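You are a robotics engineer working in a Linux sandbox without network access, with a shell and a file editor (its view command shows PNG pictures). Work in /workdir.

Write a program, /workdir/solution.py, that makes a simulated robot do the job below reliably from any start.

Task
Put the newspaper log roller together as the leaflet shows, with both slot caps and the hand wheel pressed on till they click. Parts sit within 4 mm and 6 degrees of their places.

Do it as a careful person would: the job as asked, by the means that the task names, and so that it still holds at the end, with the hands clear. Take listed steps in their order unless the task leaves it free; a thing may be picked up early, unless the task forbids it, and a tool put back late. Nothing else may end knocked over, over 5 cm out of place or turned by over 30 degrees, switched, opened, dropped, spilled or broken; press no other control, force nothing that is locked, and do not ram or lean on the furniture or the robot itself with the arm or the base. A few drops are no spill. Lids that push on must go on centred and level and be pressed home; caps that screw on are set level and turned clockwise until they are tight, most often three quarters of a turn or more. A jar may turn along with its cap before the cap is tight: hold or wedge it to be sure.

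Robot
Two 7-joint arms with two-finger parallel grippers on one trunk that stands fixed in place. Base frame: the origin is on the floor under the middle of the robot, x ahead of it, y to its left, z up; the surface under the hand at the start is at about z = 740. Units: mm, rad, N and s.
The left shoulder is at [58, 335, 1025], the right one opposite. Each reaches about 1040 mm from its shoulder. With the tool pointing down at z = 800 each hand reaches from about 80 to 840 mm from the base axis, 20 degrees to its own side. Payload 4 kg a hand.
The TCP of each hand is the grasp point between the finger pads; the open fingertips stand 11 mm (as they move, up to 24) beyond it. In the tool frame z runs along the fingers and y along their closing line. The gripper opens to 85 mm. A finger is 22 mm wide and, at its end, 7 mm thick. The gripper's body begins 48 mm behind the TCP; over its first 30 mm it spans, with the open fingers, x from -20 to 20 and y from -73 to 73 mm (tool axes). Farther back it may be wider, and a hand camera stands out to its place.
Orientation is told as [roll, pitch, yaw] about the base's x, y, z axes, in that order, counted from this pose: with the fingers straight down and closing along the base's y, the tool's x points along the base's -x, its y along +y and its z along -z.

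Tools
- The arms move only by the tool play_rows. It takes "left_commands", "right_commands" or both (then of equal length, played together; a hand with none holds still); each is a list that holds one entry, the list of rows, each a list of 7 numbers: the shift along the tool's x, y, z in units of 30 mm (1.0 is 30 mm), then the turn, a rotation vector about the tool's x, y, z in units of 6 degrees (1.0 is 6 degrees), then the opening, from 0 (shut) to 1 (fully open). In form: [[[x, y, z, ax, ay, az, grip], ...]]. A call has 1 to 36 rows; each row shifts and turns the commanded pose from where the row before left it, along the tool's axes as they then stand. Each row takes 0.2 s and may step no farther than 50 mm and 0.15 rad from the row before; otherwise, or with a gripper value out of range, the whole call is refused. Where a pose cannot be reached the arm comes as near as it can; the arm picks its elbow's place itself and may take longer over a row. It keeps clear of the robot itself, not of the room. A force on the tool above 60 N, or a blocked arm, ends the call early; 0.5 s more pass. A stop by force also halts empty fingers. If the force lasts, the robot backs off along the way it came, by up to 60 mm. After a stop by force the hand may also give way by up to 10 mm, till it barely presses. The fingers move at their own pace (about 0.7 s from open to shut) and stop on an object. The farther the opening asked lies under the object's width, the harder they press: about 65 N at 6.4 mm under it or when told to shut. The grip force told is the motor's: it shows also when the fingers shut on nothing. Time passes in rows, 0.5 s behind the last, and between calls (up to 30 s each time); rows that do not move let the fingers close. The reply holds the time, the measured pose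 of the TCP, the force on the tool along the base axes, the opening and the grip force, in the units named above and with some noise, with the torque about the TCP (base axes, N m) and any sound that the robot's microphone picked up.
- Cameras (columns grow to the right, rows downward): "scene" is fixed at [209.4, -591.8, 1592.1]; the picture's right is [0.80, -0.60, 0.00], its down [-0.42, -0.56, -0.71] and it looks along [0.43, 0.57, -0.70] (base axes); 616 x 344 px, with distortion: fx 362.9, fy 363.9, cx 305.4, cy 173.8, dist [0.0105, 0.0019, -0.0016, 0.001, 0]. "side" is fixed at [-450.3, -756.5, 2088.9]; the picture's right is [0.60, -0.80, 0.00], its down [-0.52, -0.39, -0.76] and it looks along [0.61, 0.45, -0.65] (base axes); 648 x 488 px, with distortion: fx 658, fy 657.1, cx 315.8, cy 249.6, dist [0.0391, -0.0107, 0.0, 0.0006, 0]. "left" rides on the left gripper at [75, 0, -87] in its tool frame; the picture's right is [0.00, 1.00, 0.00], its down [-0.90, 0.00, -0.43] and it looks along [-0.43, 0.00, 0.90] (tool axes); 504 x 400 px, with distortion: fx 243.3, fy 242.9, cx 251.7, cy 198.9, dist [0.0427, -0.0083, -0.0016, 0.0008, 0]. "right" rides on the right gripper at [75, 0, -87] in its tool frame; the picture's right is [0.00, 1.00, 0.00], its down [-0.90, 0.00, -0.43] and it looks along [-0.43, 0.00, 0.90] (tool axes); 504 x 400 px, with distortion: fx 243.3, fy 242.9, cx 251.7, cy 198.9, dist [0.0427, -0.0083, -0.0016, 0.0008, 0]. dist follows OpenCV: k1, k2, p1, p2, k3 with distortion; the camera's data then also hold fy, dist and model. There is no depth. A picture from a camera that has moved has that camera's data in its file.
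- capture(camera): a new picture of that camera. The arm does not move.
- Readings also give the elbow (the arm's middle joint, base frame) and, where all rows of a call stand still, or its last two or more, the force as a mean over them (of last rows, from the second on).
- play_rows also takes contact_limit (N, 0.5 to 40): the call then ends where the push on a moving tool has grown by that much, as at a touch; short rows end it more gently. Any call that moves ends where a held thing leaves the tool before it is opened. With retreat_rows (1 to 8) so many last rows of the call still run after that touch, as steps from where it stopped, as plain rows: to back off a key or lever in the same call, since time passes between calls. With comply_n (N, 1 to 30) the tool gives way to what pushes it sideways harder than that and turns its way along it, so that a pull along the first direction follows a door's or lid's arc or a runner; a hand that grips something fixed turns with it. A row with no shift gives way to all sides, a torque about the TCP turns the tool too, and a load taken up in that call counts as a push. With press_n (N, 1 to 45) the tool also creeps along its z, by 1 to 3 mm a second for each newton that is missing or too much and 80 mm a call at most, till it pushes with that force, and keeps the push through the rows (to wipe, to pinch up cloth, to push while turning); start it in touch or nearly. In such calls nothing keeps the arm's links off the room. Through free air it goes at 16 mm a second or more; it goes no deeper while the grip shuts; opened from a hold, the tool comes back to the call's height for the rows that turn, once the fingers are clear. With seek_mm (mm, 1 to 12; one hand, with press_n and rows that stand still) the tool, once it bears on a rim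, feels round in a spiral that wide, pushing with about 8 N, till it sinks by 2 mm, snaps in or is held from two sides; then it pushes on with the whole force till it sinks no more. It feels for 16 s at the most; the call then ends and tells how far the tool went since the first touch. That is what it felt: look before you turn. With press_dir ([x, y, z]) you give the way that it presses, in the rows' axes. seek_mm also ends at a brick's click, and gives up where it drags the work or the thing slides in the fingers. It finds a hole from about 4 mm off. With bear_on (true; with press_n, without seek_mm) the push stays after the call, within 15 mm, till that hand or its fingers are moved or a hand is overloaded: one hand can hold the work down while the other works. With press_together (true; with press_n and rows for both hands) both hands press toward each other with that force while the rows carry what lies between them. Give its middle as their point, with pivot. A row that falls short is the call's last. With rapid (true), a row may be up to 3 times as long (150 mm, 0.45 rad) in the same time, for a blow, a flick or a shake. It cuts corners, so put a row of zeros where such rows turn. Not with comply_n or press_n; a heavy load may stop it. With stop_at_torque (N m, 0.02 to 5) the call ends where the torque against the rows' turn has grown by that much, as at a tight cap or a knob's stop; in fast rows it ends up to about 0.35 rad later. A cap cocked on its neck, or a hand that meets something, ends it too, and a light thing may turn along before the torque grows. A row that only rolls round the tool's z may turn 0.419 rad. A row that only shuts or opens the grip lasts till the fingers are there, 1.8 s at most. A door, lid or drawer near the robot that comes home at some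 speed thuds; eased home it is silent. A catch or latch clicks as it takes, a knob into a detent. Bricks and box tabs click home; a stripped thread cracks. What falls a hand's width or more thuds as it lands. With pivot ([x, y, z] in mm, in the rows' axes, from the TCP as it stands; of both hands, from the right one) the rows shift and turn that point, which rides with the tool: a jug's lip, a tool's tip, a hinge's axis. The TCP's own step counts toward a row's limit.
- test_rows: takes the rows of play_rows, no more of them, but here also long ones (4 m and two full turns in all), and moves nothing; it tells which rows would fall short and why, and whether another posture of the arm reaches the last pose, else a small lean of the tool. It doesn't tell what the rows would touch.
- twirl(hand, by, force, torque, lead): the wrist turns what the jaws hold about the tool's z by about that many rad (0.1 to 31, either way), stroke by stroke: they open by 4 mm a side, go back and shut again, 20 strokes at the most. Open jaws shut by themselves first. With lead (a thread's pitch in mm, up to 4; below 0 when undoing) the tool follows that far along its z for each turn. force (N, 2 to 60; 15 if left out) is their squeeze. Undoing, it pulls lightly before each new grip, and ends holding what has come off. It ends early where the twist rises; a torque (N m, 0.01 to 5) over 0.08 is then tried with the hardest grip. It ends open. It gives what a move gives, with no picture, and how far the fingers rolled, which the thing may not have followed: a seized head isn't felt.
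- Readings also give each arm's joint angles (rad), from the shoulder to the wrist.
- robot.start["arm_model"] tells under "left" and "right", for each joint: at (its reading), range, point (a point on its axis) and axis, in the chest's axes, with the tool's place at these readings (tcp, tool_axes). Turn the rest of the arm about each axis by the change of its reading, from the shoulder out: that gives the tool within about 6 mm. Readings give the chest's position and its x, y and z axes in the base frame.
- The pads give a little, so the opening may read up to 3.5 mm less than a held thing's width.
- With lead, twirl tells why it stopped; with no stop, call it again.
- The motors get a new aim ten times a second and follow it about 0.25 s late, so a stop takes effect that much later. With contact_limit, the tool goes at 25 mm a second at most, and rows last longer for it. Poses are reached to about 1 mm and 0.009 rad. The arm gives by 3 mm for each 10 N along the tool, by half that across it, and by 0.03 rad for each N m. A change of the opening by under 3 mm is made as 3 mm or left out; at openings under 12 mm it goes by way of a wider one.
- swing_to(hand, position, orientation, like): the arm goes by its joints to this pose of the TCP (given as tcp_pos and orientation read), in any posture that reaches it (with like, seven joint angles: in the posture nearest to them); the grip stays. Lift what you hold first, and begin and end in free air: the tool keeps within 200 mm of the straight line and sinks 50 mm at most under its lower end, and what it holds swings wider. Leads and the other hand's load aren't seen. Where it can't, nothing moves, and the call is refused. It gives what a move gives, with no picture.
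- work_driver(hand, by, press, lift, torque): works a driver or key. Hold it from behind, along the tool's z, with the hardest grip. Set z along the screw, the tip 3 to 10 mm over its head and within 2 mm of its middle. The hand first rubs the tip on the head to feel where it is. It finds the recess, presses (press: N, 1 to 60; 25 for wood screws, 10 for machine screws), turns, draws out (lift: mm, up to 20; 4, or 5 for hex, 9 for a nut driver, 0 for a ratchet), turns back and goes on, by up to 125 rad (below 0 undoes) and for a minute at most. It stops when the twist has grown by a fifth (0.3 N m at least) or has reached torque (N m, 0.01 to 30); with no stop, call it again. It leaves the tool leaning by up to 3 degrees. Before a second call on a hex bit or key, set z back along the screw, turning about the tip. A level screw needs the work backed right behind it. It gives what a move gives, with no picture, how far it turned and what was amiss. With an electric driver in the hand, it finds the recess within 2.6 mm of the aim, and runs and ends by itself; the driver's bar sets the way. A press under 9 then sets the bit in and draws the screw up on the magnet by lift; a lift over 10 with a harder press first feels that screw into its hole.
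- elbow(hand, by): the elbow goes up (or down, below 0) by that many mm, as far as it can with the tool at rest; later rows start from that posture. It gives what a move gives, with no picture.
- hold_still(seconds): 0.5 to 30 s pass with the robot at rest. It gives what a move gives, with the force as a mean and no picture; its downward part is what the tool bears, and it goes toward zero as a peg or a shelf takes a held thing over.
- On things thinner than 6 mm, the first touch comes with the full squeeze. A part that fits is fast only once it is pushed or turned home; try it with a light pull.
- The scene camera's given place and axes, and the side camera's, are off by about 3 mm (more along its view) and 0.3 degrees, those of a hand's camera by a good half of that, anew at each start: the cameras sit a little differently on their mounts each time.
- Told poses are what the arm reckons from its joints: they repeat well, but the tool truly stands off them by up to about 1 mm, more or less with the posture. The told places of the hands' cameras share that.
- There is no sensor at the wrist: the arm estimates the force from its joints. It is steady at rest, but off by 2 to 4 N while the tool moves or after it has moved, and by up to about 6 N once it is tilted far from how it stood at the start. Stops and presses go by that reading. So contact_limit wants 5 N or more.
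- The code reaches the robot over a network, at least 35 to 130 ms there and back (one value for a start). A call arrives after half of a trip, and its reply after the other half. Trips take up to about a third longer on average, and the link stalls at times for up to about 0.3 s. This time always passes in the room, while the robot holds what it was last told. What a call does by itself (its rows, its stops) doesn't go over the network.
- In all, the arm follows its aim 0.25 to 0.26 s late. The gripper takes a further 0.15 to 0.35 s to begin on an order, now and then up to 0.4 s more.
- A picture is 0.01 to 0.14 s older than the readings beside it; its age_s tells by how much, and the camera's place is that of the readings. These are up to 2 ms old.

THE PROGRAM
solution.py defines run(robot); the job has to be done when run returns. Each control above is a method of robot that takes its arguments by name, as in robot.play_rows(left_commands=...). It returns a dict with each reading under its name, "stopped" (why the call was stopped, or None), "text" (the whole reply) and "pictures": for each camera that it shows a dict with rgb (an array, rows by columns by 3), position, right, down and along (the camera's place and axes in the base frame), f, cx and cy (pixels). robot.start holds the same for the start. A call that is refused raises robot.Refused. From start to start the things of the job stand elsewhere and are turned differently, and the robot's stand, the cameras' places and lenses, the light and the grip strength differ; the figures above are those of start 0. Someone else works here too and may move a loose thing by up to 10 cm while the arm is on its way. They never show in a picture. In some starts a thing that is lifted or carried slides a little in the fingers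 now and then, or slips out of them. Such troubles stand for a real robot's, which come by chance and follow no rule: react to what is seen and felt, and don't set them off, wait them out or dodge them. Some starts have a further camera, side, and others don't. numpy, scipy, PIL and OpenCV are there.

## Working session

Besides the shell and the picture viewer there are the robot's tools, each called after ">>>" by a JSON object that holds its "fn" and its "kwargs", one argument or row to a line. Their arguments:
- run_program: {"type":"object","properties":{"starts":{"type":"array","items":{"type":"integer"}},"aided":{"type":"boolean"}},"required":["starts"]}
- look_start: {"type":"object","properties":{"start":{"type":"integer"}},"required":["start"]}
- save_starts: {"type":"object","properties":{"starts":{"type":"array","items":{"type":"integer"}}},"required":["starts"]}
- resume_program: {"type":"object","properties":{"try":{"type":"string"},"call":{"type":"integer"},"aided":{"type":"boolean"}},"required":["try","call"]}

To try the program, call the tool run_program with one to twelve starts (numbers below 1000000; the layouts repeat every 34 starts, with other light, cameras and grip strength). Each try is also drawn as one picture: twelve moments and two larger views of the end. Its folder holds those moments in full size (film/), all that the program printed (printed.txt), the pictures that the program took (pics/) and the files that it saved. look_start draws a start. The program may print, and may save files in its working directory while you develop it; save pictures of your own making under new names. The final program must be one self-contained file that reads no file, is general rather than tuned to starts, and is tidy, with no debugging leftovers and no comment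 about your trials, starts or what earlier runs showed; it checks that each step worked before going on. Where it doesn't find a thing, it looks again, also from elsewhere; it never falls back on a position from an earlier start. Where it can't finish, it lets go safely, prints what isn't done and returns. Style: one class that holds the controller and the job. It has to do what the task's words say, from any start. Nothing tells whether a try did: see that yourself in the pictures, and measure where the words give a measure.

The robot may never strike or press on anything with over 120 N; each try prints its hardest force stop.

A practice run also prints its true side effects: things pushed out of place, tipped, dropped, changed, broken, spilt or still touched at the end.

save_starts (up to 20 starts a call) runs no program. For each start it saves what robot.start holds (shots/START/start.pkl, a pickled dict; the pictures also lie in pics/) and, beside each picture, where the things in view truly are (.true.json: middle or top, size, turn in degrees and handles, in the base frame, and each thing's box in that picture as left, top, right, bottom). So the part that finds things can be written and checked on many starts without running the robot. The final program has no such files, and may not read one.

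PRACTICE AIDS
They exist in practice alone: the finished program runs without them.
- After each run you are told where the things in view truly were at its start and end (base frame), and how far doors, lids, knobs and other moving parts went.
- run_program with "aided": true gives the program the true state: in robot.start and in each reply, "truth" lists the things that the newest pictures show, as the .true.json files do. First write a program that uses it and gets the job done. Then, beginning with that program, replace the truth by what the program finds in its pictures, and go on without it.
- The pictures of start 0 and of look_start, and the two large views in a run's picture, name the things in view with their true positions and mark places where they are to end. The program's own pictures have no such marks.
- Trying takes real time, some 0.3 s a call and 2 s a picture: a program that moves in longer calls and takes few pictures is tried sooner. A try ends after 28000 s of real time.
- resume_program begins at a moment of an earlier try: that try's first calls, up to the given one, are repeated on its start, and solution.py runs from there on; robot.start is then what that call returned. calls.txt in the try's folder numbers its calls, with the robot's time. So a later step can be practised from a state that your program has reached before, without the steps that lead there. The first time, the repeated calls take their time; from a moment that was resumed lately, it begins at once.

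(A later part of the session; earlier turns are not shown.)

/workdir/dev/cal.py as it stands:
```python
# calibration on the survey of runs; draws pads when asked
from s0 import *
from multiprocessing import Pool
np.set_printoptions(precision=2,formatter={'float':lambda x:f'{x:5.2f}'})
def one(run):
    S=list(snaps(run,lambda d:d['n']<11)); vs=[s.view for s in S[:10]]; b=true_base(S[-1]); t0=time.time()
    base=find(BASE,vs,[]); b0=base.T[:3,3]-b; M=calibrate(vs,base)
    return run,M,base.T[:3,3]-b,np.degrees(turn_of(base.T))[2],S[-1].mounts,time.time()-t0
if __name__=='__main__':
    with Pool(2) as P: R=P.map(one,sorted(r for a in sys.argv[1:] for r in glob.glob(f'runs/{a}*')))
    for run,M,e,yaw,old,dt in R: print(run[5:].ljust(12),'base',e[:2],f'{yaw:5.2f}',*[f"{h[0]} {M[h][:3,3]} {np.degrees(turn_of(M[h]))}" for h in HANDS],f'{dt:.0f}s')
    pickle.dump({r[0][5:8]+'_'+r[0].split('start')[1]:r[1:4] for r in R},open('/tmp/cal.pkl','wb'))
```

```bash
cd /workdir && cat src/c_vision.py
```

```text
# Seeing

FAINT, LIKELY, SURE, PLAIN = 0.18, 0.3, 0.45, 0.6
FLIPS = [SAME] + [turned(axis, 180) for axis in range(3)]


def colours_of(image):
    """The picture scaled to the table's white, and a mask for each colour of the things."""
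    logs = np.log(image + 5)
    tint, light = logs[..., 0] - logs[..., 1], image.mean(2)
    cast = np.median(tint[light > np.percentile(light, 85)])
    plain = (light > 0.7 * np.percentile(light, 90)) & (np.abs(tint - cast) < 0.05)
    image = image / np.median(image[plain], axis=0)
    logs = np.log(image + 0.02)
    red, yellow, light = logs[..., 0] - logs[..., 1], logs[..., 1] - logs[..., 2], image.mean(2)
    grey = (np.abs(red) < 0.09) & (np.abs(yellow) < 0.16)
    table = np.float32(grey & (light > 0.55))
    around = cv2.blur(light * table, (31, 31)) / (cv2.blur(table, (31, 31)) + 1e-3)
    return image * 200, dict(
        blue=(yellow < -0.14) & (red < -0.06),
        green=(red < -0.09) & (yellow > 0.08),
        yellow=(red > 0.05) & (yellow > 0.45) & (yellow > 2.4 * red),
        wood=(red > 0.09) & (yellow > 0.2) & (yellow < 0.7),
        dark=(light < 0.5) & (np.abs(red) < 0.13) & (np.abs(yellow) < 0.2),
        brass=(red > 0.06) & (yellow > 0.2) & (yellow > 2.1 * red),
        steel=grey & (light > 0.3),
        shine=grey & (light > 0.3) & (np.abs(light - around) > 0.1),
        print=light < 0.6,
        white=grey & (light > 0.8))


def view_of(picture, hand, tool, opening, mount):
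    """A hand camera's picture with all that is needed to measure in it."""
    T = np.eye(4)
    T[:3] = np.column_stack([picture[key] for key in ('right', 'down', 'along', 'position')])
    T[:3, :3] = Rotation.from_matrix(T[:3, :3]).as_matrix()
    image, colours = colours_of(cv2.GaussianBlur(picture['rgb'].astype(np.float32), (0, 0), 0.7))
    nearness = {name: cv2.dilate(np.uint8(30 + 70 * mask), np.ones((5, 5))) for name, mask in colours.items()}
    return Data(T=T @ mount, image=image, colours=colours, nearness=nearness, size=np.array(image.shape[1::-1]),
                focus=np.array([picture['f'], picture.get('fy', picture['f'])]),
                centre=np.array([picture['cx'], picture['cy']]), lens=picture.get('dist', np.zeros(5)),
                hand=hand, opening=opening, gripper=Data(shape=gripper_shape(round(opening)), T=tool))


def project(view, points):
    local = (points - view.T[:3, 3]) @ view.T[:3, :3]
    x, y = np.clip(local[:, :2] / np.maximum(local[:, 2:], 1e-3), -1.6, 1.6).T
    k1, k2, p1, p2, k3 = view.lens
    r2 = x * x + y * y
    scale = 1 + r2 * (k1 + r2 * (k2 + r2 * k3))
    return np.c_[x * scale + 2 * p1 * x * y + p2 * (r2 + 2 * x * x),
                 y * scale + 2 * p2 * x * y + p1 * (r2 + 2 * y * y)] * view.focus + view.centre


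def sample(image, pixels):
    return cv2.remap(image, pixels.astype(np.float32), None, cv2.INTER_LINEAR, borderMode=cv2.BORDER_REPLICATE)


def rays(view, pixels):
    bent = (np.asarray(pixels) - view.centre) / view.focus
    local = np.c_[bent / (1 + view.lens[0] * (bent * bent).sum(1, keepdims=True)), np.ones(len(bent))]
    return local @ view.T[:3, :3].T / norm(local, axis=1, keepdims=True)


def on_level(view, pixel, z):
    """Where the ray of this pixel meets the level z."""
    ray = rays(view, [pixel])[0]
    return view.T[:3, 3] + ray * (z - view.T[2, 3]) / min(ray[2], -0.05)


def in_sight(view, points, others):
    """The indices of the points that lie in the picture, with none of these things before them."""
    pixels = project(view, points)
    index = np.flatnonzero(((pixels > 3) & (pixels < view.size - 4)).all(1))
    if not len(index):
        return index
    eye, middle = view.T[:3, 3], points[index].mean(0)
    spread, way = norm(points[index] - middle, axis=1).max(), middle - eye
    near = [view.gripper] if view.gripper else []
    for thing in others:
        offset = carry(thing.T, thing.shape.centre) - eye
        if norm(offset - way * np.clip(offset @ way / (way @ way), 0, 1)) < spread + thing.shape.radius:
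            near.append(thing)
    return index[~hidden(walls_of(near), points[index], eye, 0.8)] if near else index


def edges_in_sight(view, thing, others, outline_only=False):
    """The edge samples that the camera should see: points, directions and weights."""
    model = thing.shape
    eye = carry(inv(thing.T), view.T[:3, 3])
    first, second = (((eye - model.points) * normal).sum(1) > 0 for normal in model.normals)
    index = np.flatnonzero(np.where(model.smooth | outline_only, first ^ second, first | second))
    index = index[in_sight(view, carry(thing.T, model.points[index]), [t for t in others if t is not thing])]
    index = index[~hidden(model.walls, model.points[index], eye, -0.02)]
    return carry(thing.T, model.points[index]), model.along[index] @ thing.T[:3, :3].T, model.weight[index]


def across_edges(view, colour, points, along, reach):
    """The picture on a line across each edge sample, and how likely each step of it is an edge of this colour."""
    pixels = project(view, points)
    tangent = project(view, points + 0.2 * along) - pixels
    tangent /= norm(tangent, axis=1, keepdims=True) + 1e-9
    normal = tangent[:, ::-1] * [1, -1]
    steps = np.arange(-reach - 1, reach + 1.01, 0.5)
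    line = pixels[:, None] + steps[:, None] * normal[:, None]
    profile = sum(sample(view.image, line + side * tangent[:, None]) for side in (-1.2, 0, 1.2)) / 3
    slope = norm(profile[:, 2:] - profile[:, :-2], axis=2)
    peaks = (slope[:, 1:-1] >= slope[:, :-2]) & (slope[:, 1:-1] > slope[:, 2:])
    return Data(pixels=pixels, normal=normal, steps=steps[2:-2], profile=profile, slope=slope,
                likely=peaks * sample(view.nearness[colour], line[:, 2:-2]) / 100)


def find_edges(view, colour, points, along, reach):
    """For each edge sample: its pixel and normal, the offset to the nearest clear edge, and its strength."""
    line, rows = across_edges(view, colour, points, along, reach), np.arange(len(points))
    merit = line.likely * np.minimum(line.slope[:, 1:-1], 25) * np.exp(-0.5 * (line.steps / (0.6 * reach)) ** 2)
    best = merit.argmax(1)
    before, top, after = (line.slope[rows, best + k] for k in range(3))
    offset = line.steps[best] + 0.25 * (before - after) / np.minimum(before - 2 * top + after, -1e-6)
    # Blur shifts an edge toward its darker side.
    ends = [line.profile[rows, np.clip(best + k, 0, len(line.steps) + 3)].mean(1) + 1 for k in (-2, 6)]
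    offset += 0.3 * np.log(ends[1] / ends[0])
    return line.pixels, line.normal, offset * (merit.max(1) > 0), np.minimum(top, 12.5) * line.likely[rows, best]


def freedom(members, frame, mm, degrees):
    """Lets these things or views move together, by about so much along and round a frame's axes.

    Without a frame each moves in its own axes.
    """
    return Data(members=[(m, SAME if frame is None else inv(m.T) @ frame) for m in members], moved=np.zeros(6),
                sigma=np.r_[np.broadcast_to(mm, 3), np.radians(np.broadcast_to(degrees, 3))] + 1e-6)


def lying(thing, mm=20, degrees=15):
    """The freedom of a thing that lies on the table, or else anyhow."""
    if not thing.way:
        return freedom([thing], None, np.minimum(mm, 10), min(degrees, 8))
    upright = np.abs(thing.way.T[2, :3]).round()
    return freedom([thing], None, mm * (1 - upright), degrees * upright)


def leverage(view, thing, points, normal, free):
    """By how many pixels each edge sample moves along its normal with each of this freedom's six motions."""
    pixels, rows = project(view, points), np.zeros((len(points), 6))
    slope = np.column_stack([((project(view, points + step) - pixels) * normal).sum(1) / 0.01
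                             for step in 0.01 * np.eye(3)])
    for member, local in free.members:
        if member is thing or member is view:
            frame = member.T @ local
            effect = np.c_[slope @ frame[:3, :3], np.cross(points - frame[:3, 3], slope) @ frame[:3, :3]]
            rows += effect if member is thing else -effect
    return rows


def displace(free, change):
    free.moved += change
    for member, local in free.members:
        member.T = member.T @ local @ pose(change[:3], change[3:]) @ inv(local)


def fit(pairs, freedoms, others, doubt):
    """Moves things and views, off by up to doubt mm, till each pair of a view and a thing agrees in its edges."""
    sigma = np.concatenate([f.sigma for f in freedoms])
    for span in np.geomspace(doubt, 0.7, 3 + int(2 * np.log(doubt))):
        matrix, vector = np.diag(1 / sigma ** 2), -np.concatenate([f.moved for f in freedoms]) / sigma ** 2
        for view, thing in pairs:
            points, along, weight = edges_in_sight(view, thing, others)
            if len(points) < 3:
                continue
            reach = max(1.5, span * view.focus[0] / norm(points.mean(0) - view.T[:3, 3]))
            _, normal, offset, strength = find_edges(view, thing.kind.colour, points, along, reach)
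            weight = weight * np.clip((strength - 2.5) / 10, 0, 1) / (1 + (offset / (0.3 * reach)) ** 2) ** 2
            rows = np.hstack([leverage(view, thing, points, normal, free) for free in freedoms])
            matrix += rows.T @ (rows * weight[:, None])
            vector += rows.T @ (weight * offset)
        for free, change in zip(freedoms, np.linalg.solve(matrix, vector).reshape(-1, 6)):
            displace(free, change)


def locate(pairs, free, others):
    """Fits things whose edges may be mistaken for their neighbours, starting from the best of thousands of moves."""
    lines = []
    for view, thing in pairs:
        points, along, weight = edges_in_sight(view, thing, others)
        if len(points) >= 3:
            line = across_edges(view, thing.kind.colour, points, along, 30)
            clear = weight[:, None] * line.likely * np.clip((line.slope[:, 1:-1] - 2.5) / 10, 0, 1)
            clear = np.max([np.roll(clear, k, axis=1) * (1 - abs(k) / 4) for k in range(-3, 4)], axis=0)
            lines.append((clear, 2 * leverage(view, thing, points, line.normal, free) * free.sigma))

    def ranked(moves):
        merit = -(moves ** 2).sum(1)
        for clear, lever in lines:
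            columns = np.clip(np.rint(moves @ lever.T + clear.shape[1] // 2), 0, clear.shape[1] - 1).astype(int)
            merit += clear[np.arange(len(clear)), columns].sum(1)
        return moves[np.argsort(-merit)]

    rng = np.random.default_rng(0)
    moves = rng.normal(0, 1.2, (1500, 6))
    for _ in range(6):
        moves = np.repeat(ranked(moves)[:15], 30, axis=0)
        moves += rng.normal(0, 1.5, moves.shape) * rng.random((len(moves), 1)) * (rng.random(moves.shape) < 0.3)
    displace(free, ranked(moves)[0] * free.sigma)
    fit(pairs, [free], others, 1.2)


def coloured(view, colour, points, others):
    """For those of the points that are in sight: whether the picture has this colour there."""
    columns, rows = project(view, points[in_sight(view, points, others)]).round().astype(int).T
    return view.colours[colour][rows, columns]


def collar_share(T, views, others, default):
    """The share of the views of the spindle's long end that show its brass collar on the grey journal."""
    shown = [(coloured(view, 'steel', carry(T, JOURNAL), others), coloured(view, 'brass', carry(T, COLLAR), others))
             for view in views]
    found = [grey.mean() > 0.3 and brass.any() for grey, brass in shown if len(grey) > 1 and len(brass) > 13]
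    return min(1.3 * np.mean(found), 1) if found else default


def evidence(thing, views, others):
    """How much of the thing these views show, and the shares of its colour and outline found there."""
    others = [t for t in others if t is not thing]
    colour, outline, found = [], np.zeros(3), np.zeros(3)
    for view in views:
        shown = coloured(view, thing.kind.colour, carry(thing.T, thing.shape.core), others)
        if len(shown) < 5:
            continue
        colour += list(shown)
        points, along, weight = edges_in_sight(view, thing, others, outline_only=True)
        if len(points):
            slack = max(1, 0.7 * view.focus[0] / norm(points.mean(0) - view.T[:3, 3]))
            _, _, offset, strength = find_edges(view, thing.kind.colour, points, along, 2.5 * slack)
            direction = np.abs(along @ thing.T[:3, :3]).argmax(1)
            outline += np.bincount(direction, weight, 3)
            found += np.bincount(direction, weight * np.clip((strength - 2.5) / 4, 0, 1)
                                 * np.clip(2 - np.abs(offset) / slack, 0, 1), 3)
    share = sum(colour) / max(len(colour), 1)
    if thing.kind is SPINDLE:
        share *= 0.4 + 0.6 * collar_share(thing.T, views, others, 0.8)
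        share *= 1 - 0.5 * collar_share(thing.T @ HALF_TURN[1], views, others, 0)
    edges = (found / np.sqrt(outline + 1)).sum() / max((outline / np.sqrt(outline + 1)).sum(), 1)
    return Data(seen=len(colour) / len(thing.shape.core), colour=share, edges=edges, score=share * edges)


def silhouette(view, solids, T, origin=(0, 0), size=None):
    canvas = np.zeros(tuple(view.size if size is None else size)[::-1], np.uint8)
    for solid in solids:
        corners = ((project(view, carry(T, solid)) - origin) * 16).astype(np.int32)
        cv2.fillConvexPoly(canvas, cv2.convexHull(corners), 1, cv2.LINE_8, 4)
    return canvas


def patches_of(view, kind):
    """Where the table shows the colour by which this kind of thing stands out."""
    mask = view.colours['shine' if kind is SPINDLE else kind.colour]
    white = cv2.findNonZero(cv2.erode(view.colours['white'].astype(np.uint8), np.ones((7, 7))))
    if white is None:
        return mask
    return mask & (cv2.fillConvexPoly(np.zeros(mask.shape, np.uint8), cv2.convexHull(white), 1) > 0)


def colour_map(view, kind, others):
    """+1 where the picture has this kind's colour, -1 where not, and 0 where a known thing is."""
    known = silhouette(view, view.gripper.shape.solids, view.gripper.T)
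    for thing in others:
        known |= silhouette(view, thing.shape.solids, thing.T)
    return (2 * patches_of(view, kind).astype(np.float32) - 1) * (cv2.dilate(known, np.ones((5, 5))) == 0)


def template(view, model, T):
    """Weights that add up to 1 on a colour map that shows the model alone, and their top left pixel."""
    pixels = project(view, carry(T, np.vstack(model.body)))
    origin = np.floor(pixels.min(0)).astype(int) - 5
    inside = silhouette(view, model.body, T, origin, np.ceil(pixels.max(0)).astype(int) + 6 - origin)
    border = cv2.dilate(inside, np.ones((9, 9), np.uint8)) - inside
    return (0.65 * inside / max(inside.sum(), 1) - 0.35 * border / max(border.sum(), 1)).astype(np.float32), origin


def guesses(kind, lies, view, others):
    """Rough poses in which a thing of this kind, in one of these lies, would explain a patch of its colour."""
    signs = colour_map(view, kind, others)
    patches = cv2.morphologyEx((signs > 0).astype(np.uint8), cv2.MORPH_OPEN, np.ones((3, 3)))
    _, _, stats, middles = cv2.connectedComponentsWithStats(cv2.dilate(patches, np.ones((3, 3))))
< truncated lines 287-327 >
...s_of([guess])
    fit([(view, guess) for view in views], [lying(guess)], others, 10)
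    proof = evidence(guess, views, others)
    guess.score = proof.score * proof.seen / (proof.seen + 0.2) * (1 if guess.way is guess.kind.lies[0] else 0.85)
    guess.views = [] if guess.way else views
    return guess


def slid(shaft, views, others, flips=(SAME,)):
    """The shaft moved along its axis, and in the best of these attitudes, to where its ends show best."""
    options = [thing_at(shaft.kind, shaft.T @ pose((0, y, 0)) @ flip, shaft.way)
               for y, flip in product(range(-32, 33, 2), flips)]
    others = others + rests_of([shaft])
    return max(options, key=lambda option: evidence(option, views, others).score - apart(option.T, shaft.T)[0] / 1000)


def best_of(rough, views, others):
    """Fits the most likely of these rough poses and returns the one with the best evidence, or None."""
    tried, best = [], None
    for guess in sorted(rough, key=lambda g: -g.score):
        if any(way is guess.way and np.less(mismatch(guess.kind, T, guess.T), (7, 10)).all() for way, T in tried):
            continue
        tried.append((guess.way, guess.T))
        best = better(best, fitted(guess, views, others))
        if len(tried) == 12 or best.score > 0.78:
            break
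    if best and best.kind in SHAFTS:
        best = better(best, fitted(slid(best, views, others, HALF_TURN), views, others))
    return best


def centred(spindle, rough, views, others):
    """The best of a spindle's rough fit and of close fits beside its old pose: its highlight draws a wide fit aside."""
    options = [thing_at(SPINDLE, spindle.T @ pose((aside, 0, 0)), spindle.way) for aside in range(-6, 7, 2)]

    def scored(option):
        around = others + rests_of([option])
        outline = np.mean([overlap(view, option, around) for view in views])
        option.score, option.views = evidence(option, views, around).score + max(outline, 0) / 3, rough.views
        return option

    def closely_fitted(option):
        fit([(view, option) for view in views], [lying(option)], others + rests_of([option]), 2.5)
        return scored(option)

    best = better(*map(closely_fitted, options))
    return better(scored(rough), best, closely_fitted(slid(best, views, others)))


def seen_again(part, views, others):
    """The part as these views show it, if it lies about where it did; else None."""
    seen = best_of([thing_at(part.kind, part.T, part.way)], views, others)
    locate([(view, seen) for view in views], lying(seen, 1 + seen.shape.extent / 40, 0.7), others + rests_of([seen]))
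    seen.score = evidence(seen, views, others + rests_of([seen])).score
    if part.kind is SPINDLE:
        seen = centred(part, seen, views, others)
    return seen if seen.score > SURE else None


def better(*things):
    return max(filter(None, things), key=lambda thing: thing.score, default=None)


def find(kind, views, others, hints=(), lies=None, least=LIKELY):
    """A thing of this kind that these views show on the table besides the known ones, or None."""
    lies = lies or [way for way in kind.lies if apart(way.T, SAME)[1] < 1]
    best = best_of(hints, views, others)
    if best is None or best.score < 0.7:
        rough = sorted((g for view in views for g in guesses(kind, lies, view, others)), key=lambda g: -g.score)[:150]
        for guess in rough:
            core = carry(guess.T, kind.shape.core[:40])
            shown = np.concatenate([coloured(view, kind.colour, core, others) for view in views])
            guess.score *= (shown.sum() / (len(shown) + 1)) ** 2 * (1 if guess.way is kind.lies[0] else 0.8)
        best = better(best, best_of(rough, views, others))
    return best if best and best.score > least else None


def clues(view, kind, others):
    """Where the picture has this kind's colour unexplained, and up to what height each pixel may hide a thing."""
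    alike, dull = silhouette(view, view.gripper.shape.solids, view.gripper.T), {'dark', 'steel', 'print'}
    cover = np.zeros(alike.shape, np.float32)
    for thing in others:
        for rank, solid in enumerate(thing.shape.solids):
            mask = silhouette(view, [solid], thing.T)
            cover = np.maximum(cover, mask * np.float32(carry(thing.T, solid)[:, 2].max()))
            colour = thing.kind.colour if rank < len(thing.shape.body) else 'steel'
            if colour == kind.colour or {colour, kind.colour} <= dull:
                alike |= mask
    known, own = (cover > 0).astype(np.uint8), view.colours[kind.colour]
    unsure = (cv2.dilate(alike, np.ones((5, 5))) > 0) | (cv2.dilate(known, np.ones((5, 5))) > known)
    fresh = (patches_of(view, kind) | own & (known > 0)) & ~unsure
    cover[unsure | own & (kind is not SPINDLE)] = np.inf
    return Data(view=view, cover=cover, fresh=cv2.morphologyEx(np.uint8(fresh), cv2.MORPH_OPEN, np.ones((2, 2))) > 0)


def votes(clue, points):
    """+1 for the points that lie before a fresh patch, -1 for those that cannot be part of the thing, else 0."""
    pixels = project(clue.view, points)
    inside = ((pixels > 0) & (pixels < clue.view.size - 1)).all(1)
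    columns, rows = (pixels * inside[:, None]).round().astype(int).T
    return inside * np.where(clue.fresh[rows, columns], 1.0, -1.0 * (points[:, 2] > clue.cover[rows, columns]))


def evolve(kind, marks, spot, others, rng):
    """Breeds poses near this spot, in any attitude, till they fill the fresh patches and nothing else."""
    model, eyes, ways = kind.shape, [], []
    for clue in marks:
        way = rays(clue.view, np.argwhere(clue.fresh)[:, ::-1])
        way = rng.permutation(way[norm(np.cross(way, spot - clue.view.T[:3, 3]), axis=1) < model.radius + 10])[:40]
        eyes, ways = eyes + [clue.view.T[:3, 3]] * len(way), ways + list(way)
    if not ways:
        return []
    eyes, ways, core = np.array(eyes), np.array(ways), model.core[:40] - model.centre
    near = [t for t in others if gap(walls_of([t]), spot[None])[0] < model.radius + 10]

    def merit(places, turns):
        R = turns.as_matrix()
        points = (places[:, None] + core @ R.transpose(0, 2, 1)).reshape(-1, 3)
        filled = sum(votes(clue, points) for clue in marks) / len(marks)
        if near:
            filled -= 2 * (gap(walls_of(near), points) < -1)
        start, way = (eyes - places[:, None]) @ R, ways @ R + 1e-9
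        crossings = np.array([(side * model.extent - start) / way for side in (-0.5, 0.5)])
        covered = (crossings.min(0).max(2) < crossings.max(0).min(2)).mean(1)
        sunk = np.maximum(TABLE - points[:, 2], 0)
        return (filled - sunk / 2).reshape(len(places), -1).mean(1) + covered

    count = 1500
    places = spot + rng.normal(0, 0.2 * model.radius, (count, 3))
    turns = (Rotation.from_rotvec(rng.normal(0, 0.25, (count, 3)))
             * Rotation.from_rotvec(UP * rng.uniform(0, 7, (count, 1)))
             * Rotation.from_matrix([kind.lies[k].T[:3, :3] for k in rng.integers(len(kind.lies), size=count)]))
    for spread in np.geomspace(0.25, 0.015, 14):
        parents = np.repeat(np.argsort(-merit(places, turns))[:25], 12)
        noise = rng.normal(0, spread, (2, len(parents), 3)) * (np.arange(len(parents)) % 12 > 0)[:, None]
        places, turns = places[parents] + 0.5 * model.radius * noise[0], Rotation.from_rotvec(noise[1]) * turns[parents]
    T = pose(places[0], turns[0].as_rotvec())
    return [thing_at(kind, T @ flip @ pose(-model.centre)) for flip in FLIPS]


def hunt(kind, views, others):
    """The thing of this kind that best explains the fresh patches of its colour, however it lies; or None."""
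    marks = [clues(view, kind, others) for view in views]
    grid = box(*(np.arange(low, high, 8) for low, high in TABLE_AREA), TABLE + np.arange(6, 150, 12))
    tally = sum(votes(clue, grid) for clue in marks)
    best, rng = None, np.random.default_rng(0)
    for attempt in range(12):
        if best and attempt % 3:
            spot = carry(best.T, kind.shape.centre)
        elif tally.max() >= 2:
            around = norm(grid - grid[tally.argmax()], axis=1) < 2 * kind.shape.radius
            spot = grid[around & (tally >= 0.7 * tally.max())].mean(0)
            tally[around] = 0
        else:
            break
        shown = [clue for clue in marks if len(in_sight(clue.view, spot[None], []))]
        best = better(best, best_of(evolve(kind, shown, spot, others, rng), [clue.view for clue in shown], others))
        if best and best.score > 0.75 - 0.04 * attempt:
            break
    return best


def polished(rough, views, others):
    """The thing in whichever pose within a finger's width of this one its edges suit best."""
    levers = np.sqrt((rough.shape.extent ** 2).sum() - rough.shape.extent ** 2) / 2
    best = fitted(thing_at(rough.kind, rough.T), views, others)
    for mm in (7, 5, 3):
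        moved = thing_at(best.kind, best.T)
        locate([(view, moved) for view in views], freedom([moved], None, mm, np.degrees(mm / levers)), others)
        best = better(best, fitted(moved, views, others))
    return best


def search(kind, views, others, hints):
    """A thing of this kind that lies in any way, on the table or on other things; or None."""
    best = find(kind, views, others, hints, kind.lies)
    if best and best.way and best.score > 0.75:
        return best
    options = [*hints, best, hunt(kind, views, others)]
    best = better(best, *(polished(rough, views, others) for rough in options if rough and not rough.way))
    return best if best and best.score > FAINT else None


def underside_shade(T, views):
    """How bright the middle of the underside of a cap in this pose is, against its skin; middling if out of sight."""
    def shades(view, points):
        return sample(view.image, project(view, carry(T, points))[None]).mean(2)

    middle = box(np.linspace(-15, 15, 16), np.linspace(-5, 5, 7), (-8,))
    facing = [view for view in views for way in [view.T[:3, 3] - carry(T, (0, 0, -8))]
              if way @ T[:3, 2] < -0.12 * norm(way) and len(in_sight(view, carry(T, middle), [])) > 80]
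    skin = min(np.median(shades(view, CAP.shape.core)) for view in views)
    return min((np.percentile(shades(view, middle), 10) / skin for view in facing), default=0.63)


def settled(kind, T):
    """A thing of this kind that lies on the bare table, as near to this pose as it can."""
    way, twin = max(product([way for way in kind.lies if not way.rest], kind.twins),
                    key=lambda pair: (pair[0].T @ pair[1])[2, :3] @ T[2, :3])
    heading = turn_of(T @ inv(way.T @ twin))[2]
    return thing_at(kind, pose((*T[:2, 3], TABLE), UP * heading) @ way.T, way)


def at_rest(part, views, others):
    """The part as one that lies on the bare table if it nearly does, for its height is hard to see."""
    flat = settled(part.kind, part.T)
    propped = gap(walls_of(others), carry(flat.T, flat.shape.points)).min() < -2
    if part.way or propped or not np.less(mismatch(part.kind, flat.T, part.T), (7, 9)).all():
        return part
    return flat if best_of([flat], views, others).score > 0.7 * part.score else part


def right_way_up(part, views, others):
    """Settles where the open side of a cap or of the trough is, which their outlines do not tell."""
    if part.kind is TROUGH and part.T[2, 2] < 0:
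        part.T = part.T @ UPSIDE_DOWN
    if part.kind is not CAP:
        return part
    rolled = [part.T @ turned(0, angle) for angle in range(0, 360, 90)]
    caps = [best_of([settled(CAP, T) if part.way else thing_at(CAP, T)], views, others) for T in rolled]
    return min(caps, key=lambda cap: underside_shade(cap.T, views))


def overlap(view, thing, others):
    """The share of the thing's outline that has its colour just inside and another just outside."""
    points, along, weight = edges_in_sight(view, thing, others, outline_only=True)
    if not len(points):
        return 0
    pixels, normal, _, _ = find_edges(view, thing.kind.colour, points, along, 1.5)
    body = silhouette(view, thing.shape.body, thing.T)
    sides = [tuple(np.clip(pixels + side * normal, 0, view.size - 1).round().astype(int).T[::-1]) for side in (2, -2)]
    change = [np.subtract(*(mask[side].astype(int) for side in sides))
              for mask in (body, view.colours[thing.kind.colour])]
    direction = np.abs(along @ thing.T[:3, :3]).argmax(1)
    found, outline = (np.bincount(direction, weight * share, 3) for share in (change[0] * change[1], np.abs(change[0])))
    return (found / np.sqrt(outline + 1)).sum() / max((outline / np.sqrt(outline + 1)).sum(), 1)


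def in_fingers(view, held, others, swing):
    """Where a held part is: it may have slid down between the pads, and turned there by up to swing degrees."""
    tool, options = view.gripper.T, []
    play = ((3, 0.3, 3), (0.3, 2.5, 0.3)) if swing else ((1.5, 0.3, 1.5), 0.3)
    for gripped, slide, turn in product(held.gripped, range(0, 25, 6), range(-swing, swing + 1, 8)):
        swung = tool @ turned(1, turn) @ gripped
        part = thing_at(held.kind, shifted(swung, -UP * slide))
        locate([(view, part)], freedom([part], tool, *play), others)
        merit = evidence(part, [view], others).score + overlap(view, part, others)
        options.append((merit - 0.015 * apart(part.T, swung)[0] - 0.02 * apart(part.T, tool @ gripped)[1], part))
    part = max(options, key=lambda option: option[0])[1]
    if swing and held.kind in SHAFTS:
        part = slid(part, [view], others)
        locate([(view, part)], freedom([part], tool, *play), others)
    part.score = evidence(part, [view], others).score
    return part


def as_seen(view, machine, others):
    """The things of the machine, moved together to where this view shows them."""
    machine = [Data(**vars(thing)) for thing in machine]
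    together = freedom(machine, machine[0].T, (1.3, 1.3, 0.7), (0.05, 0.05, 0.2))
    locate([(view, thing) for thing in machine], together, machine + others)
    return machine


def calibrate(views, base):
    """Corrects these views for how each hand's camera sits on its mount, and returns the corrections."""
    pairs, freedoms, first = [], [lying(base)], {}
    for hand in HANDS:
        own = [view for view in views if view.hand == hand]
        bare = [Data(**{**vars(view), 'gripper': None}) for view in own]
        pads = [(copy, thing_at(Data(colour='white', shape=pad_shape(view.opening)), view.gripper.T))
                for view, copy in zip(own, bare)]
        both = pads + [(view, base) for view in own]
        first[hand] = inv(bare[0].T), bare[0]
        shift, tilt = freedom(own + bare, None, (2.5, 2.5, 3.5), 0), freedom(own + bare, None, 0.7, 0.25)
        locate(pads, shift, [])
        locate(both, tilt, [])
        pairs += both
        freedoms += [shift, tilt] + [freedom([view], None, 0.4, 0.03) for view in own]
    fit(pairs, freedoms, [], 4)
    return {hand: back @ view.T for hand, (back, view) in first.items()}
```

```bash
cd /workdir && export OMP_NUM_THREADS=1 OPENBLAS_NUM_THREADS=1 && cat dev/s0.py && cd /workdir && PYTHONPATH=dev python3 dev/cal.py 044 && ls runs/044_start194* | head -20
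```

```text
# snapshots of a run, as objects
import sys,time,glob; sys.path.insert(0,'dev')
from logs import *
exec(''.join(open(f'src/{n}.py').read() for n in ('a_geo','b_parts','c_vision','d_reach','e_job')))
np.set_printoptions(suppress=True,precision=1,linewidth=200)
KINDS={k.name:k for k in (TROUGH,CHEEK,WHEEL,ROLLER,SPINDLE,BOARD,CAP,BASE,LEAFLET)}
def tool_of(st,h):
    T=pose(st[h+'_tcp_pos']); T[:3,:3]=Rotation.from_euler('xyz',st[h+'_orientation']).as_matrix(); return T@DOWN
def heavy(d):
    if d is None: return None
    if 'rest' in d: return thing_at(KINDS[d['rest']].lies[0].rest,d['T'])
    k=KINDS[d['kind']]
    if 'gripped' in d: return Data(kind=k,shape=k.shape,hold=k.grips[d['hold']],gripped=d['gripped'],in_hand=d['in_hand'])
    return thing_at(k,d['T'],None if d['way'] is None else k.lies[d['way']])
def snaps(run,keep=lambda d:True):
    L=log(run)
    for n,d in enumerate(tape(run+'/snap.pkl')):
        d['n']=n
        if not keep(d): continue
        h=d['hand']; r=L[d['call']][2]; st=next(x[2] for x in L[d['call']::-1] if 't' in x[2]); p=r['pictures'][h]
        v=view_of(p,h,tool_of(st,h),st[h+'_grip_width'],d['mounts'][h]); v.rgb=p['rgb']
        yield Data(run=run,n=n,call=d['call'],by=d['by'],hand=h,view=v,tool=v.gripper.T,st=st,truth=r.get('truth') or [],held=heavy(d['held']),mounts=d['mounts'],fallen=d.get('fallen'),**{k:[heavy(x) for x in d[k]] for k in('machine','scenery','loose')})
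def middle(kind,T): return carry(T,(0,-14,0) if kind is SPINDLE else (0,0,0))
def true_of(s,kind,T):
    c=[t for t in s.truth if t['name']==kind.name]
    return min(c,key=lambda t:norm(t['centre']-middle(kind,T))) if c else None
def true_base(s): 
    p=s.machine[0].T[:3,3]; return np.array([round((p[0]-640)/50)*50+640,round(p[1]/50)*50,740.])
def draw(v,things,s=2,others=None,gamma=.8,at=None,size=100):
    im=cv2.resize(v.rgb[...,::-1],None,fx=s,fy=s,interpolation=cv2.INTER_CUBIC); im=(255*(im/255)**gamma).astype(np.uint8)
    for t in things:
        P,_,_=edges_in_sight(v,t,things if others is None else others)
        if len(P):
            for u in project(v,P): cv2.circle(im,tuple(np.round(((u+.5)*s-.5)*16).astype(int)),12,(0,0,255),-1,cv2.LINE_AA,4)
    if at is not None:
        x,y=(project(v,np.array([at],float))[0]*s).astype(int); r=size*s; im=np.pad(im,((r,r),(r,r),(0,0)))[max(y,0):max(y,0)+2*r,max(x,0):max(x,0)+2*r]
        im=np.pad(im,((0,2*r-im.shape[0]),(0,2*r-im.shape[1]),(0,0)))
    return np.ascontiguousarray(im)
def label(im,t): cv2.putText(im,t,(4,14),0,.45,(0,255,255),1); return im
def tile(ims,cols,out='view/a.png'):
    ims=list(ims)
    while len(ims)%cols: ims.append(ims[0]*0)
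    cv2.imwrite(out,np.vstack([np.hstack(ims[i:i+cols]) for i in range(0,len(ims),cols)]))
def recalibrated(run,keep):
    """snapshots with the present calibration code applied"""
    S=list(snaps(run,lambda d:d['n']<10 or keep(d))); vs=[s.view for s in S[:10]]; old=S[-1].machine[0].T; base=thing_at(BASE,old,BASE.lies[0])
    fit([(v,base) for v in vs],[lying(base)],[],10); M=calibrate(vs,base)
    for s in S[10:]:
        s.view.T=s.view.T@inv(s.mounts[s.hand])@M[s.hand]; s.mounts=M
        for t,st in zip(s.machine,[Data(T=SAME)]+STEPS): t.T=base.T@st.T
    return S[10:]Traceback (most recent call last):
  File "/workdir/dev/cal.py", line 2, in <module>
    from s0 import *
  File "/workdir/dev/s0.py", line 3, in <module>
    from logs import *
  File "/workdir/dev/logs.py", line 1, in <module>
    import pickle, numpy as np, cv2, sys
ModuleNotFoundError: No module named 'cv2'
```

```bash
cd /workdir && cat src/e_job.py | sed -n 1,330p
```

```text
# The controller and the job

# Where each hand's camera looks over the table: its place, its yaw and its outward tilt in degrees.
SURVEY = dict(right=[(600, -280, 1150, 180, 12), (770, -300, 1150, 180, 15), (690, -60, 1180, 180, 40),
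                     (650, 0, 1150, 180, 12), (650, -20, 1040, 250, 12)],
              left=[(560, 430, 1150, 180, 12), (770, 430, 1150, 180, 18), (740, 170, 1150, 180, 28),
                    (570, 110, 1150, 180, 12), (650, 100, 1040, 110, 12)])
SURVEY_SHIFTS = [(0, 0, 0), (-40, 40, -40), (30, -50, 30)]
# Where a part is aimed across its way in, one attempt after the other.
ATTEMPTS = [(0, 0), (0, 0), (2.5, 0), (-2.5, 0), (0, 2.5), (0, -2.5)]


class Assembler:
    """Drives the two arms, keeps a model of the table, and works through the leaflet."""

    def __init__(self, robot):
        self.robot, self.state = robot, robot.start
        self.shoulders = {hand: np.array([58, side * 335, 1025.0]) for hand, side in zip(HANDS, (1, -1))}
        self.aims = {hand: self.tool(hand) for hand in HANDS}
        self.openings = dict.fromkeys(HANDS, OPEN)
        self.mounts = dict.fromkeys(HANDS, SAME)
        self.survey_shifts = cycle(SURVEY_SHIFTS)
        self.grasps = {step.kind.name: [grasps(step.kind, hold) for hold in step.kind.grips] for step in STEPS}
        self.machine, self.scenery, self.loose = [], [], []
        self.fallen = {}
        self.hand = self.held = None
        self.clicked = False

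    # Moving

    def tool(self, hand=None):
        hand = hand or self.hand
        T = pose(self.state[f'{hand}_tcp_pos'])
        T[:3, :3] = Rotation.from_euler('xyz', self.state[f'{hand}_orientation']).as_matrix()
        return T @ DOWN

    def reading(self, name):
        return self.state[f'{self.hand}_{name}']

    def play(self, changes, **options):
        """Plays these changes of the tool's pose as rows; returns why they were stopped, if they were."""
        rows = [[*(T[:3, 3] / 30).tolist(), *(turn_of(T) / np.radians(6)).tolist(), self.openings[self.hand] / OPEN]
                for T in changes]
        for batch in batches(rows, 36):
            self.state = self.robot.play_rows(**{f'{self.hand}_commands': [batch]}, **options)
            self.clicked |= any(word in str(self.state.get('heard')) for word in ('snap', 'click'))
            if self.state['stopped']:
                break
        return self.state['stopped']

    def move(self, *targets, step=40, **options):
        """Moves the tool through these poses; returns why it was stopped, if it was."""
        start = self.aims[self.hand]
        poses = [start, *path(self.shoulders[self.hand], [start, *targets], step)]
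        stopped = self.play([inv(a) @ b for a, b in zip(poses, poses[1:])], **options)
        self.aims[self.hand] = self.tool() if stopped else targets[-1]
        return stopped

    def go(self, *targets, **options):
        """Moves through free air, and makes sure that the hand has arrived with its load."""
        distance = apart(self.aims[self.hand], targets[-1])[0]
        stopped = self.move(*targets, **options)
        miss = apart(self.tool(), targets[-1])[0]
        if distance > 40 or miss > 1.5:
            self.aims[self.hand] = self.tool()
        self.check_load()
        if stopped or miss > 20:
            raise RuntimeError(f'the {self.hand} hand did not arrive ({stopped})')

    def jaws(self, opening):
        self.openings[self.hand] = min(opening, OPEN)
        self.play([SAME, SAME])

    def holding(self):
        return abs(self.reading('grip_width') - self.held.hold.width) < 4 and self.reading('grip_force') > 8

    def check_load(self):
        if self.held and not self.holding():
            raise RuntimeError(f'the {self.held.kind.name} has left the fingers')

    def things(self, but=None):
        loose = [part for part in self.loose if part is not but]
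        return self.machine + self.scenery + loose + rests_of(loose)

    def travel(self, target):
        """Goes to this pose, or as far above it as clears everything. A load is carried low."""
        shoulder, start, things = self.shoulders[self.hand], self.aims[self.hand], self.things()
        points = hand_points(round(self.reading('grip_width')))
        route, level = [start, *path(shoulder, [start, target], 25)], max(start[2, 3], target[2, 3])
        if self.held:
            load = carry(self.held.in_hand, self.held.shape.points[::3])
            route = route_for(shoulder, start, target, load[::4], things)
            points, level = np.vstack([points, load]), min(start[2, 3], target[2, 3])

        def at(T, height):
            return within_reach(shoulder, shifted(T, UP * (height - T[2, 3])))

        def clear_height(T, lowest):
            for height in np.arange(lowest, TABLE + 600, 10):
                if reaches(shoulder, tool := at(T, height)) and clearance(points, [tool], things) > 24:
                    return height
            return lowest

        levels = [start[2, 3], *[level] * (len(route) - 2), target[2, 3]]
        heights = np.array([clear_height(T, lowest) for T, lowest in zip(route, levels)])
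        if self.held:
            heights[-1] = levels[-1]
        rows_apart = np.abs(np.subtract.outer(*[np.arange(len(route))] * 2))
        smooth = (heights - (25 if self.held else 0) * np.maximum(rows_apart - 1, 0)).max(1)
        self.go(*(at(T, height) for T, height in zip(route, smooth)), at(target, heights[-1]))
        if not self.held and abs(self.reading('joint angles')[2]) > 0.6:
            self.state = self.robot.elbow(hand=self.hand, by=100)
            self.aims[self.hand] = self.tool()

    def unwind(self):
        """Turns both wrists away from the ends of their travel."""
        for self.hand, side in (('right', 1), ('left', -1)):
            self.play([pose(turn=UP * side * self.reading('joint angles')[6] / 16)] * 8)
            self.aims[self.hand] = self.tool()

    def park(self):
        """Moves the hand out of the way, and brings an arm that has turned a joint round into its usual posture."""
        side = 1 if self.hand == 'left' else -1
        place, yaw, usual = [400, side * 580, 1060], -side * 2.6, [-side * 0.6, 0.3, 0, 1.5, 0, 1.4, 0]
        with suppress(RuntimeError):
            self.travel(hand_pose(*place, yaw))
        if np.abs(np.subtract(self.reading('joint angles'), usual)).max() > 1.2 and self.tool()[2, 3] > TABLE + 200:
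            with suppress(self.robot.Refused):
                self.state = self.robot.swing_to(hand=self.hand, position=place, orientation=[0, 0, yaw], like=usual)
            self.aims[self.hand] = self.tool()
        if norm(self.tool()[:3, 3] - place) > 100:
            raise RuntimeError(f'the {self.hand} hand is stuck')

    def use(self, hand):
        """Makes this hand the working one, after the other has gone out of the way."""
        if self.hand not in (None, hand):
            self.park()
        self.hand = hand

    # Looking

    def look(self):
        picture = self.robot.capture(camera=self.hand)['pictures'][self.hand]
        return view_of(picture, self.hand, self.tool(), self.reading('grip_width'), self.mounts[self.hand])

    def close_up(self, spot, yaw, distance, aside):
        self.travel(within_reach(self.shoulders[self.hand], hand_pose(*spot, yaw)) @ pose((aside, 0, -distance)))
        return self.look()

    def look_round(self, part, twists):
        """Close views of a part, with the wrist twisted by each of these angles."""
        middle, radius = carry(part.T, part.shape.centre), part.shape.radius
        yaw = arm_state(self.shoulders[self.hand], pose(middle) @ DOWN)[1]
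        return [self.close_up(middle, yaw + twist, 60 + radius, max(100 - radius, 30)) for twist in twists]

    def survey(self):
        """Pictures of the whole table from both hands, each time from other places."""
        views, shift = [], next(self.survey_shifts)
        for hand in ('right', 'left'):
            self.use(hand)
            for *place, yaw, tilt in SURVEY[hand]:
                T = turned(2, yaw) @ turned(1, tilt) @ DOWN
                T = within_reach(self.shoulders[hand], shifted(T, np.add(place, shift) - carry(T, CAMERA)))
                (self.travel if self.machine else self.go)(T)
                views.append(self.look())
        return views

    def take_stock(self):
        """Finds the base, the leaflet's stand and the parts, and calibrates the cameras."""
        self.unwind()
        for _ in SURVEY_SHIFTS:
            views = self.survey()
            if not self.machine and (base := find(BASE, views, [])):
                self.mounts = calibrate(views, base)
                self.machine = [base]
            if self.machine and (leaflet := find(LEAFLET, views, self.machine, least=FAINT)):
                self.scenery = [leaflet]
                break
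        if not self.machine:
            raise RuntimeError('the base is not to be seen')
        self.account_for_parts(views)

    def account_for_parts(self, views):
        """Finds the parts in these views, and looks again as long as one is missing: it might be in the way."""
        self.find_parts(views)
        for _ in SURVEY_SHIFTS[1:]:
            if len(self.machine) + len(self.loose) <= len(STEPS):
                self.find_parts(self.survey())

    def find_parts(self, views):
        """Makes sure of the parts that are not yet on the machine, and looks for those that are missing."""
        self.loose = list(filter(None, [seen_again(part, views, self.things(but=part)) for part in self.loose]))
        wanted = [step.kind for step in STEPS[len(self.machine) - 1:]]
        for kind in (TROUGH, CHEEK, WHEEL, ROLLER, SPINDLE, BOARD, CAP):
            for _ in range(sum(k is kind for k in wanted) - sum(part.kind is kind for part in self.loose)):
                hints = [thing_at(kind, roller.T @ pose((x, 0, -5)) @ twin, kind.lies[0]) for roller in self.loose
                         if kind is SPINDLE and roller.kind is ROLLER for x in (-56, 56) for twin in HALF_TURN]
                found = None if kind.name in self.fallen else find(kind, views, self.things(), hints)
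                self.loose += filter(None, [found or self.find_fallen(kind, views)])
        print('found', [(t.kind.name[-5:], t.T[:3, 3].round().tolist(), t.way and [w is t.way for w in t.kind.lies].index(True), round(float(t.score), 2)) for t in self.loose]) #dbg

    def find_fallen(self, kind, views):
        """Finds a part that may lie anyhow, and looks at it closely from four sides."""
        things = self.things()
        part = search(kind, views, things, [thing_at(kind, T, way) for T, way in self.fallen.get(kind.name, [])])
        if part is None:
            return None
        self.use(min(HANDS, key=lambda hand: norm(carry(part.T, kind.shape.centre) - self.shoulders[hand])))
        self.loose.append(part)
        close = self.look_round(part, (-2.3, -0.8, 0.8, 2.3))
        self.loose.pop()
        for found in (search(kind, close, things, [thing_at(kind, part.T, part.way)]), part):
            if found and found.score > LIKELY:
                return right_way_up(at_rest(found, close, things), close, things)
        return None

    def remeasure(self, part, views):
        """Measures a loose part afresh; tells whether a plan made for it still holds.

        The height of a part that leans on something shows only together with the earlier views of it.
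        """
        seen = seen_again(part, part.views + views, self.things(but=part))
        if seen is None or evidence(seen, views[-1:], self.things(but=part) + rests_of([seen])).score < FAINT:
            raise RuntimeError(f'the {part.kind.name} is no longer where it was')
        print('   seen', round(seen.score, 2), round(evidence(seen, views[-1:], self.things(but=part) + rests_of([seen])).score, 2), np.round(mismatch(part.kind, seen.T, part.T), 1), end='') #dbg
        off, part.T = apart(seen.T, part.T), seen.T
        return np.less(off, 8).all()

    def measure_load(self):
        """Measures the held part in the fingers; returns the shift of the machine that this picture shows."""
        view, held, others = self.look(), self.held, self.scenery + self.loose
        seen = in_fingers(view, held, others, 16 * held.doubtful)
        if seen.score < SURE and held.kind is not WHEEL and (swung := in_fingers(view, held, others, 48)).score > PLAIN:
            seen, held.gripped, held.doubtful = swung, [inv(self.tool()) @ swung.T], True
        held.in_hand = inv(self.tool()) @ seen.T
        base = as_seen(view, self.machine, others + [seen])[0].T
        slide = held.in_hand @ inv(held.gripped[0]) #dbg
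        print('\n   load', slide[:3, 3].round(1), np.degrees(turn_of(slide)).round(1), round(evidence(seen, [view], others).score, 2), 'drift', (base - self.machine[0].T)[:3, 3].round(1), end='') #dbg
        return base @ inv(self.machine[0].T)

    def sits_right(self, goal, others, yaw):
        """Looks whether the part lies where it belongs."""
        view = self.close_up(goal.T[:3, 3], yaw, 90, 18)
        *_, seen = machine = as_seen(view, self.machine + [thing_at(goal.kind, goal.T)], others)
        wanted = seen.T
        locate([(view, seen)], freedom([seen], None, 1.5, 1.5), machine + others)
        print('   sits', np.round(mismatch(seen.kind, seen.T, wanted), 1), (seen.T - wanted)[:3, 3].round(1), round(evidence(seen, [view], machine + others).score, 2), round(evidence(seen, [view], machine + others).seen, 2)) #dbg
        return in_place(seen, wanted) and evidence(seen, [view], machine + others).score > PLAIN

    def accept(self, part, goal, yaw):
        """Counts a loose part as fitted if it has clicked or is seen to sit right; tells whether it is."""
        loose = [thing for thing in self.loose if thing is not part]
        if good := self.clicked if goal.click else self.sits_right(goal, self.scenery + loose, yaw):
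            self.machine, self.loose = self.machine + [thing_at(goal.kind, goal.T)], loose
        return good

    # Picking and placing

    def plan_for(self, parts, goal, openings):
        options = [plan for part in parts for plan in plans(self.shoulders, self.grasps[part.kind.name], part, goal)]
        return easiest(options, self.things(), openings)

    def stopovers(self, part):
        """The ways to set a part down on a free spot of the table that both it and the machine are near to."""
        spots = box(range(380, 640, 20), range(-500, 520, 20), (TABLE + 4,))
        room = np.minimum(gap(walls_of(self.things(but=part)), spots) - part.shape.radius, 90)
        spot = spots[np.argmax(room - norm(spots - part.T[:3, 3], axis=1) / 8)] - UP * 4
        ways = [way for way in part.kind.lies if not way.rest] + [ASLANT] * (part.kind is BOARD)
        for way, yaw in product(ways, range(0, 360, 30)):
            yield goal_for(part.kind, pose(spot) @ turned(2, yaw) @ way.T, depth=10, lie=way)

    def choose(self, goal, anew):
        """The easiest plan that brings a part to this goal, or to a stopover if it has to be gripped anew."""
        parts = [part for part in self.loose if part.kind is goal.kind]
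        if not parts:
            raise RuntimeError(f'the {goal.kind.name} is not to be seen')
        if goal.kind.name in self.fallen:
            parts = [part for part in parts if part.way is not goal.kind.lies[0]][:1] or parts
        options, openings = [], {}
        if not anew and (plan := self.plan_for(parts, goal, openings)):
            return plan
        for stopover in self.stopovers(parts[0]):
            if first := self.plan_for(parts[:1], stopover, openings):
                second = self.plan_for([settled(goal.kind, stopover.T)], goal, openings)
                options.append((first.cost + (second.cost if second else 50 + apart(stopover.lie.T, SAME)[1]), first))
        if not options:
            self.nudge(parts[0])
            raise RuntimeError(f'there was no way to take the {goal.kind.name} up')
        return min(options, key=lambda option: option[0])[1]

    def nudge(self, part):
        """Pushes a part that the fingers cannot get round into the open, unless it lies in its holder."""
        things = self.things(but=part)
        options = [(*stroke, hand) for hand in HANDS for stroke in strokes(self.shoulders[hand], part, things)]
        if not options or rests_of([part]):
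            return
        _, tool, shift, hand = max(options, key=lambda option: option[0])
        print('   nudge', hand, tool[:3, 3].round(), tool[:3, 2].round(2), shift.round()) #dbg
        self.fallen[part.kind.name] = [(shifted(part.T, shift), part.way)]
        self.use(hand)
        self.travel(shifted(tool, UP * 50))
        self.jaws(0)
        self.move(shifted(tool, UP * 20), tool, step=5, contact_limit=8)
        self.move(shifted(self.aims[hand], shift), step=5, contact_limit=15)
        self.draw_off()

    def pick(self, plan, wary):
        """Takes the part up, if wary after a look from two more sides; False if it lies otherwise than planned for."""
        part = plan.part
        print('\n ', round(self.state['t']), part.kind.name, plan.hand, round(plan.cost, 1), plan.hold.width, plan.opening, plan.skewed[0][:3, 3].round(0), plan.skewed[0][:3, 2].round(2), 'skew', round(apart(plan.gripped[0], plan.gripped[-1])[1]), 'STOPOVER' * bool(plan.goal.lie)) #dbg
        self.use(plan.hand)
        views = self.look_round(part, (-1, 1)) if wary else []
        self.travel(shifted(part.T @ plan.take, UP * 70))
        self.jaws(plan.opening)
        views.append(self.look())
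        if not self.remeasure(part, views):
            return False
        self.go(shifted(part.T @ plan.take, UP * 25), part.T @ plan.take, step=10, contact_limit=12)
        if not self.remeasure(part, views + [self.look()]):
            self.draw_off()
            return False
        self.go(part.T @ plan.take, step=5)
        self.jaws(plan.hold.shut)
        self.loose = [thing for thing in self.loose if thing is not part]
        self.held = Data(kind=part.kind, shape=part.shape, hold=plan.hold, origin=self.aims[self.hand],
                         gripped=plan.gripped, in_hand=plan.gripped[0], doubtful=not part.way,
                         spots=[(part.T, part.way), *landings(plan.goal)])
        rests = rests_of([part])
```

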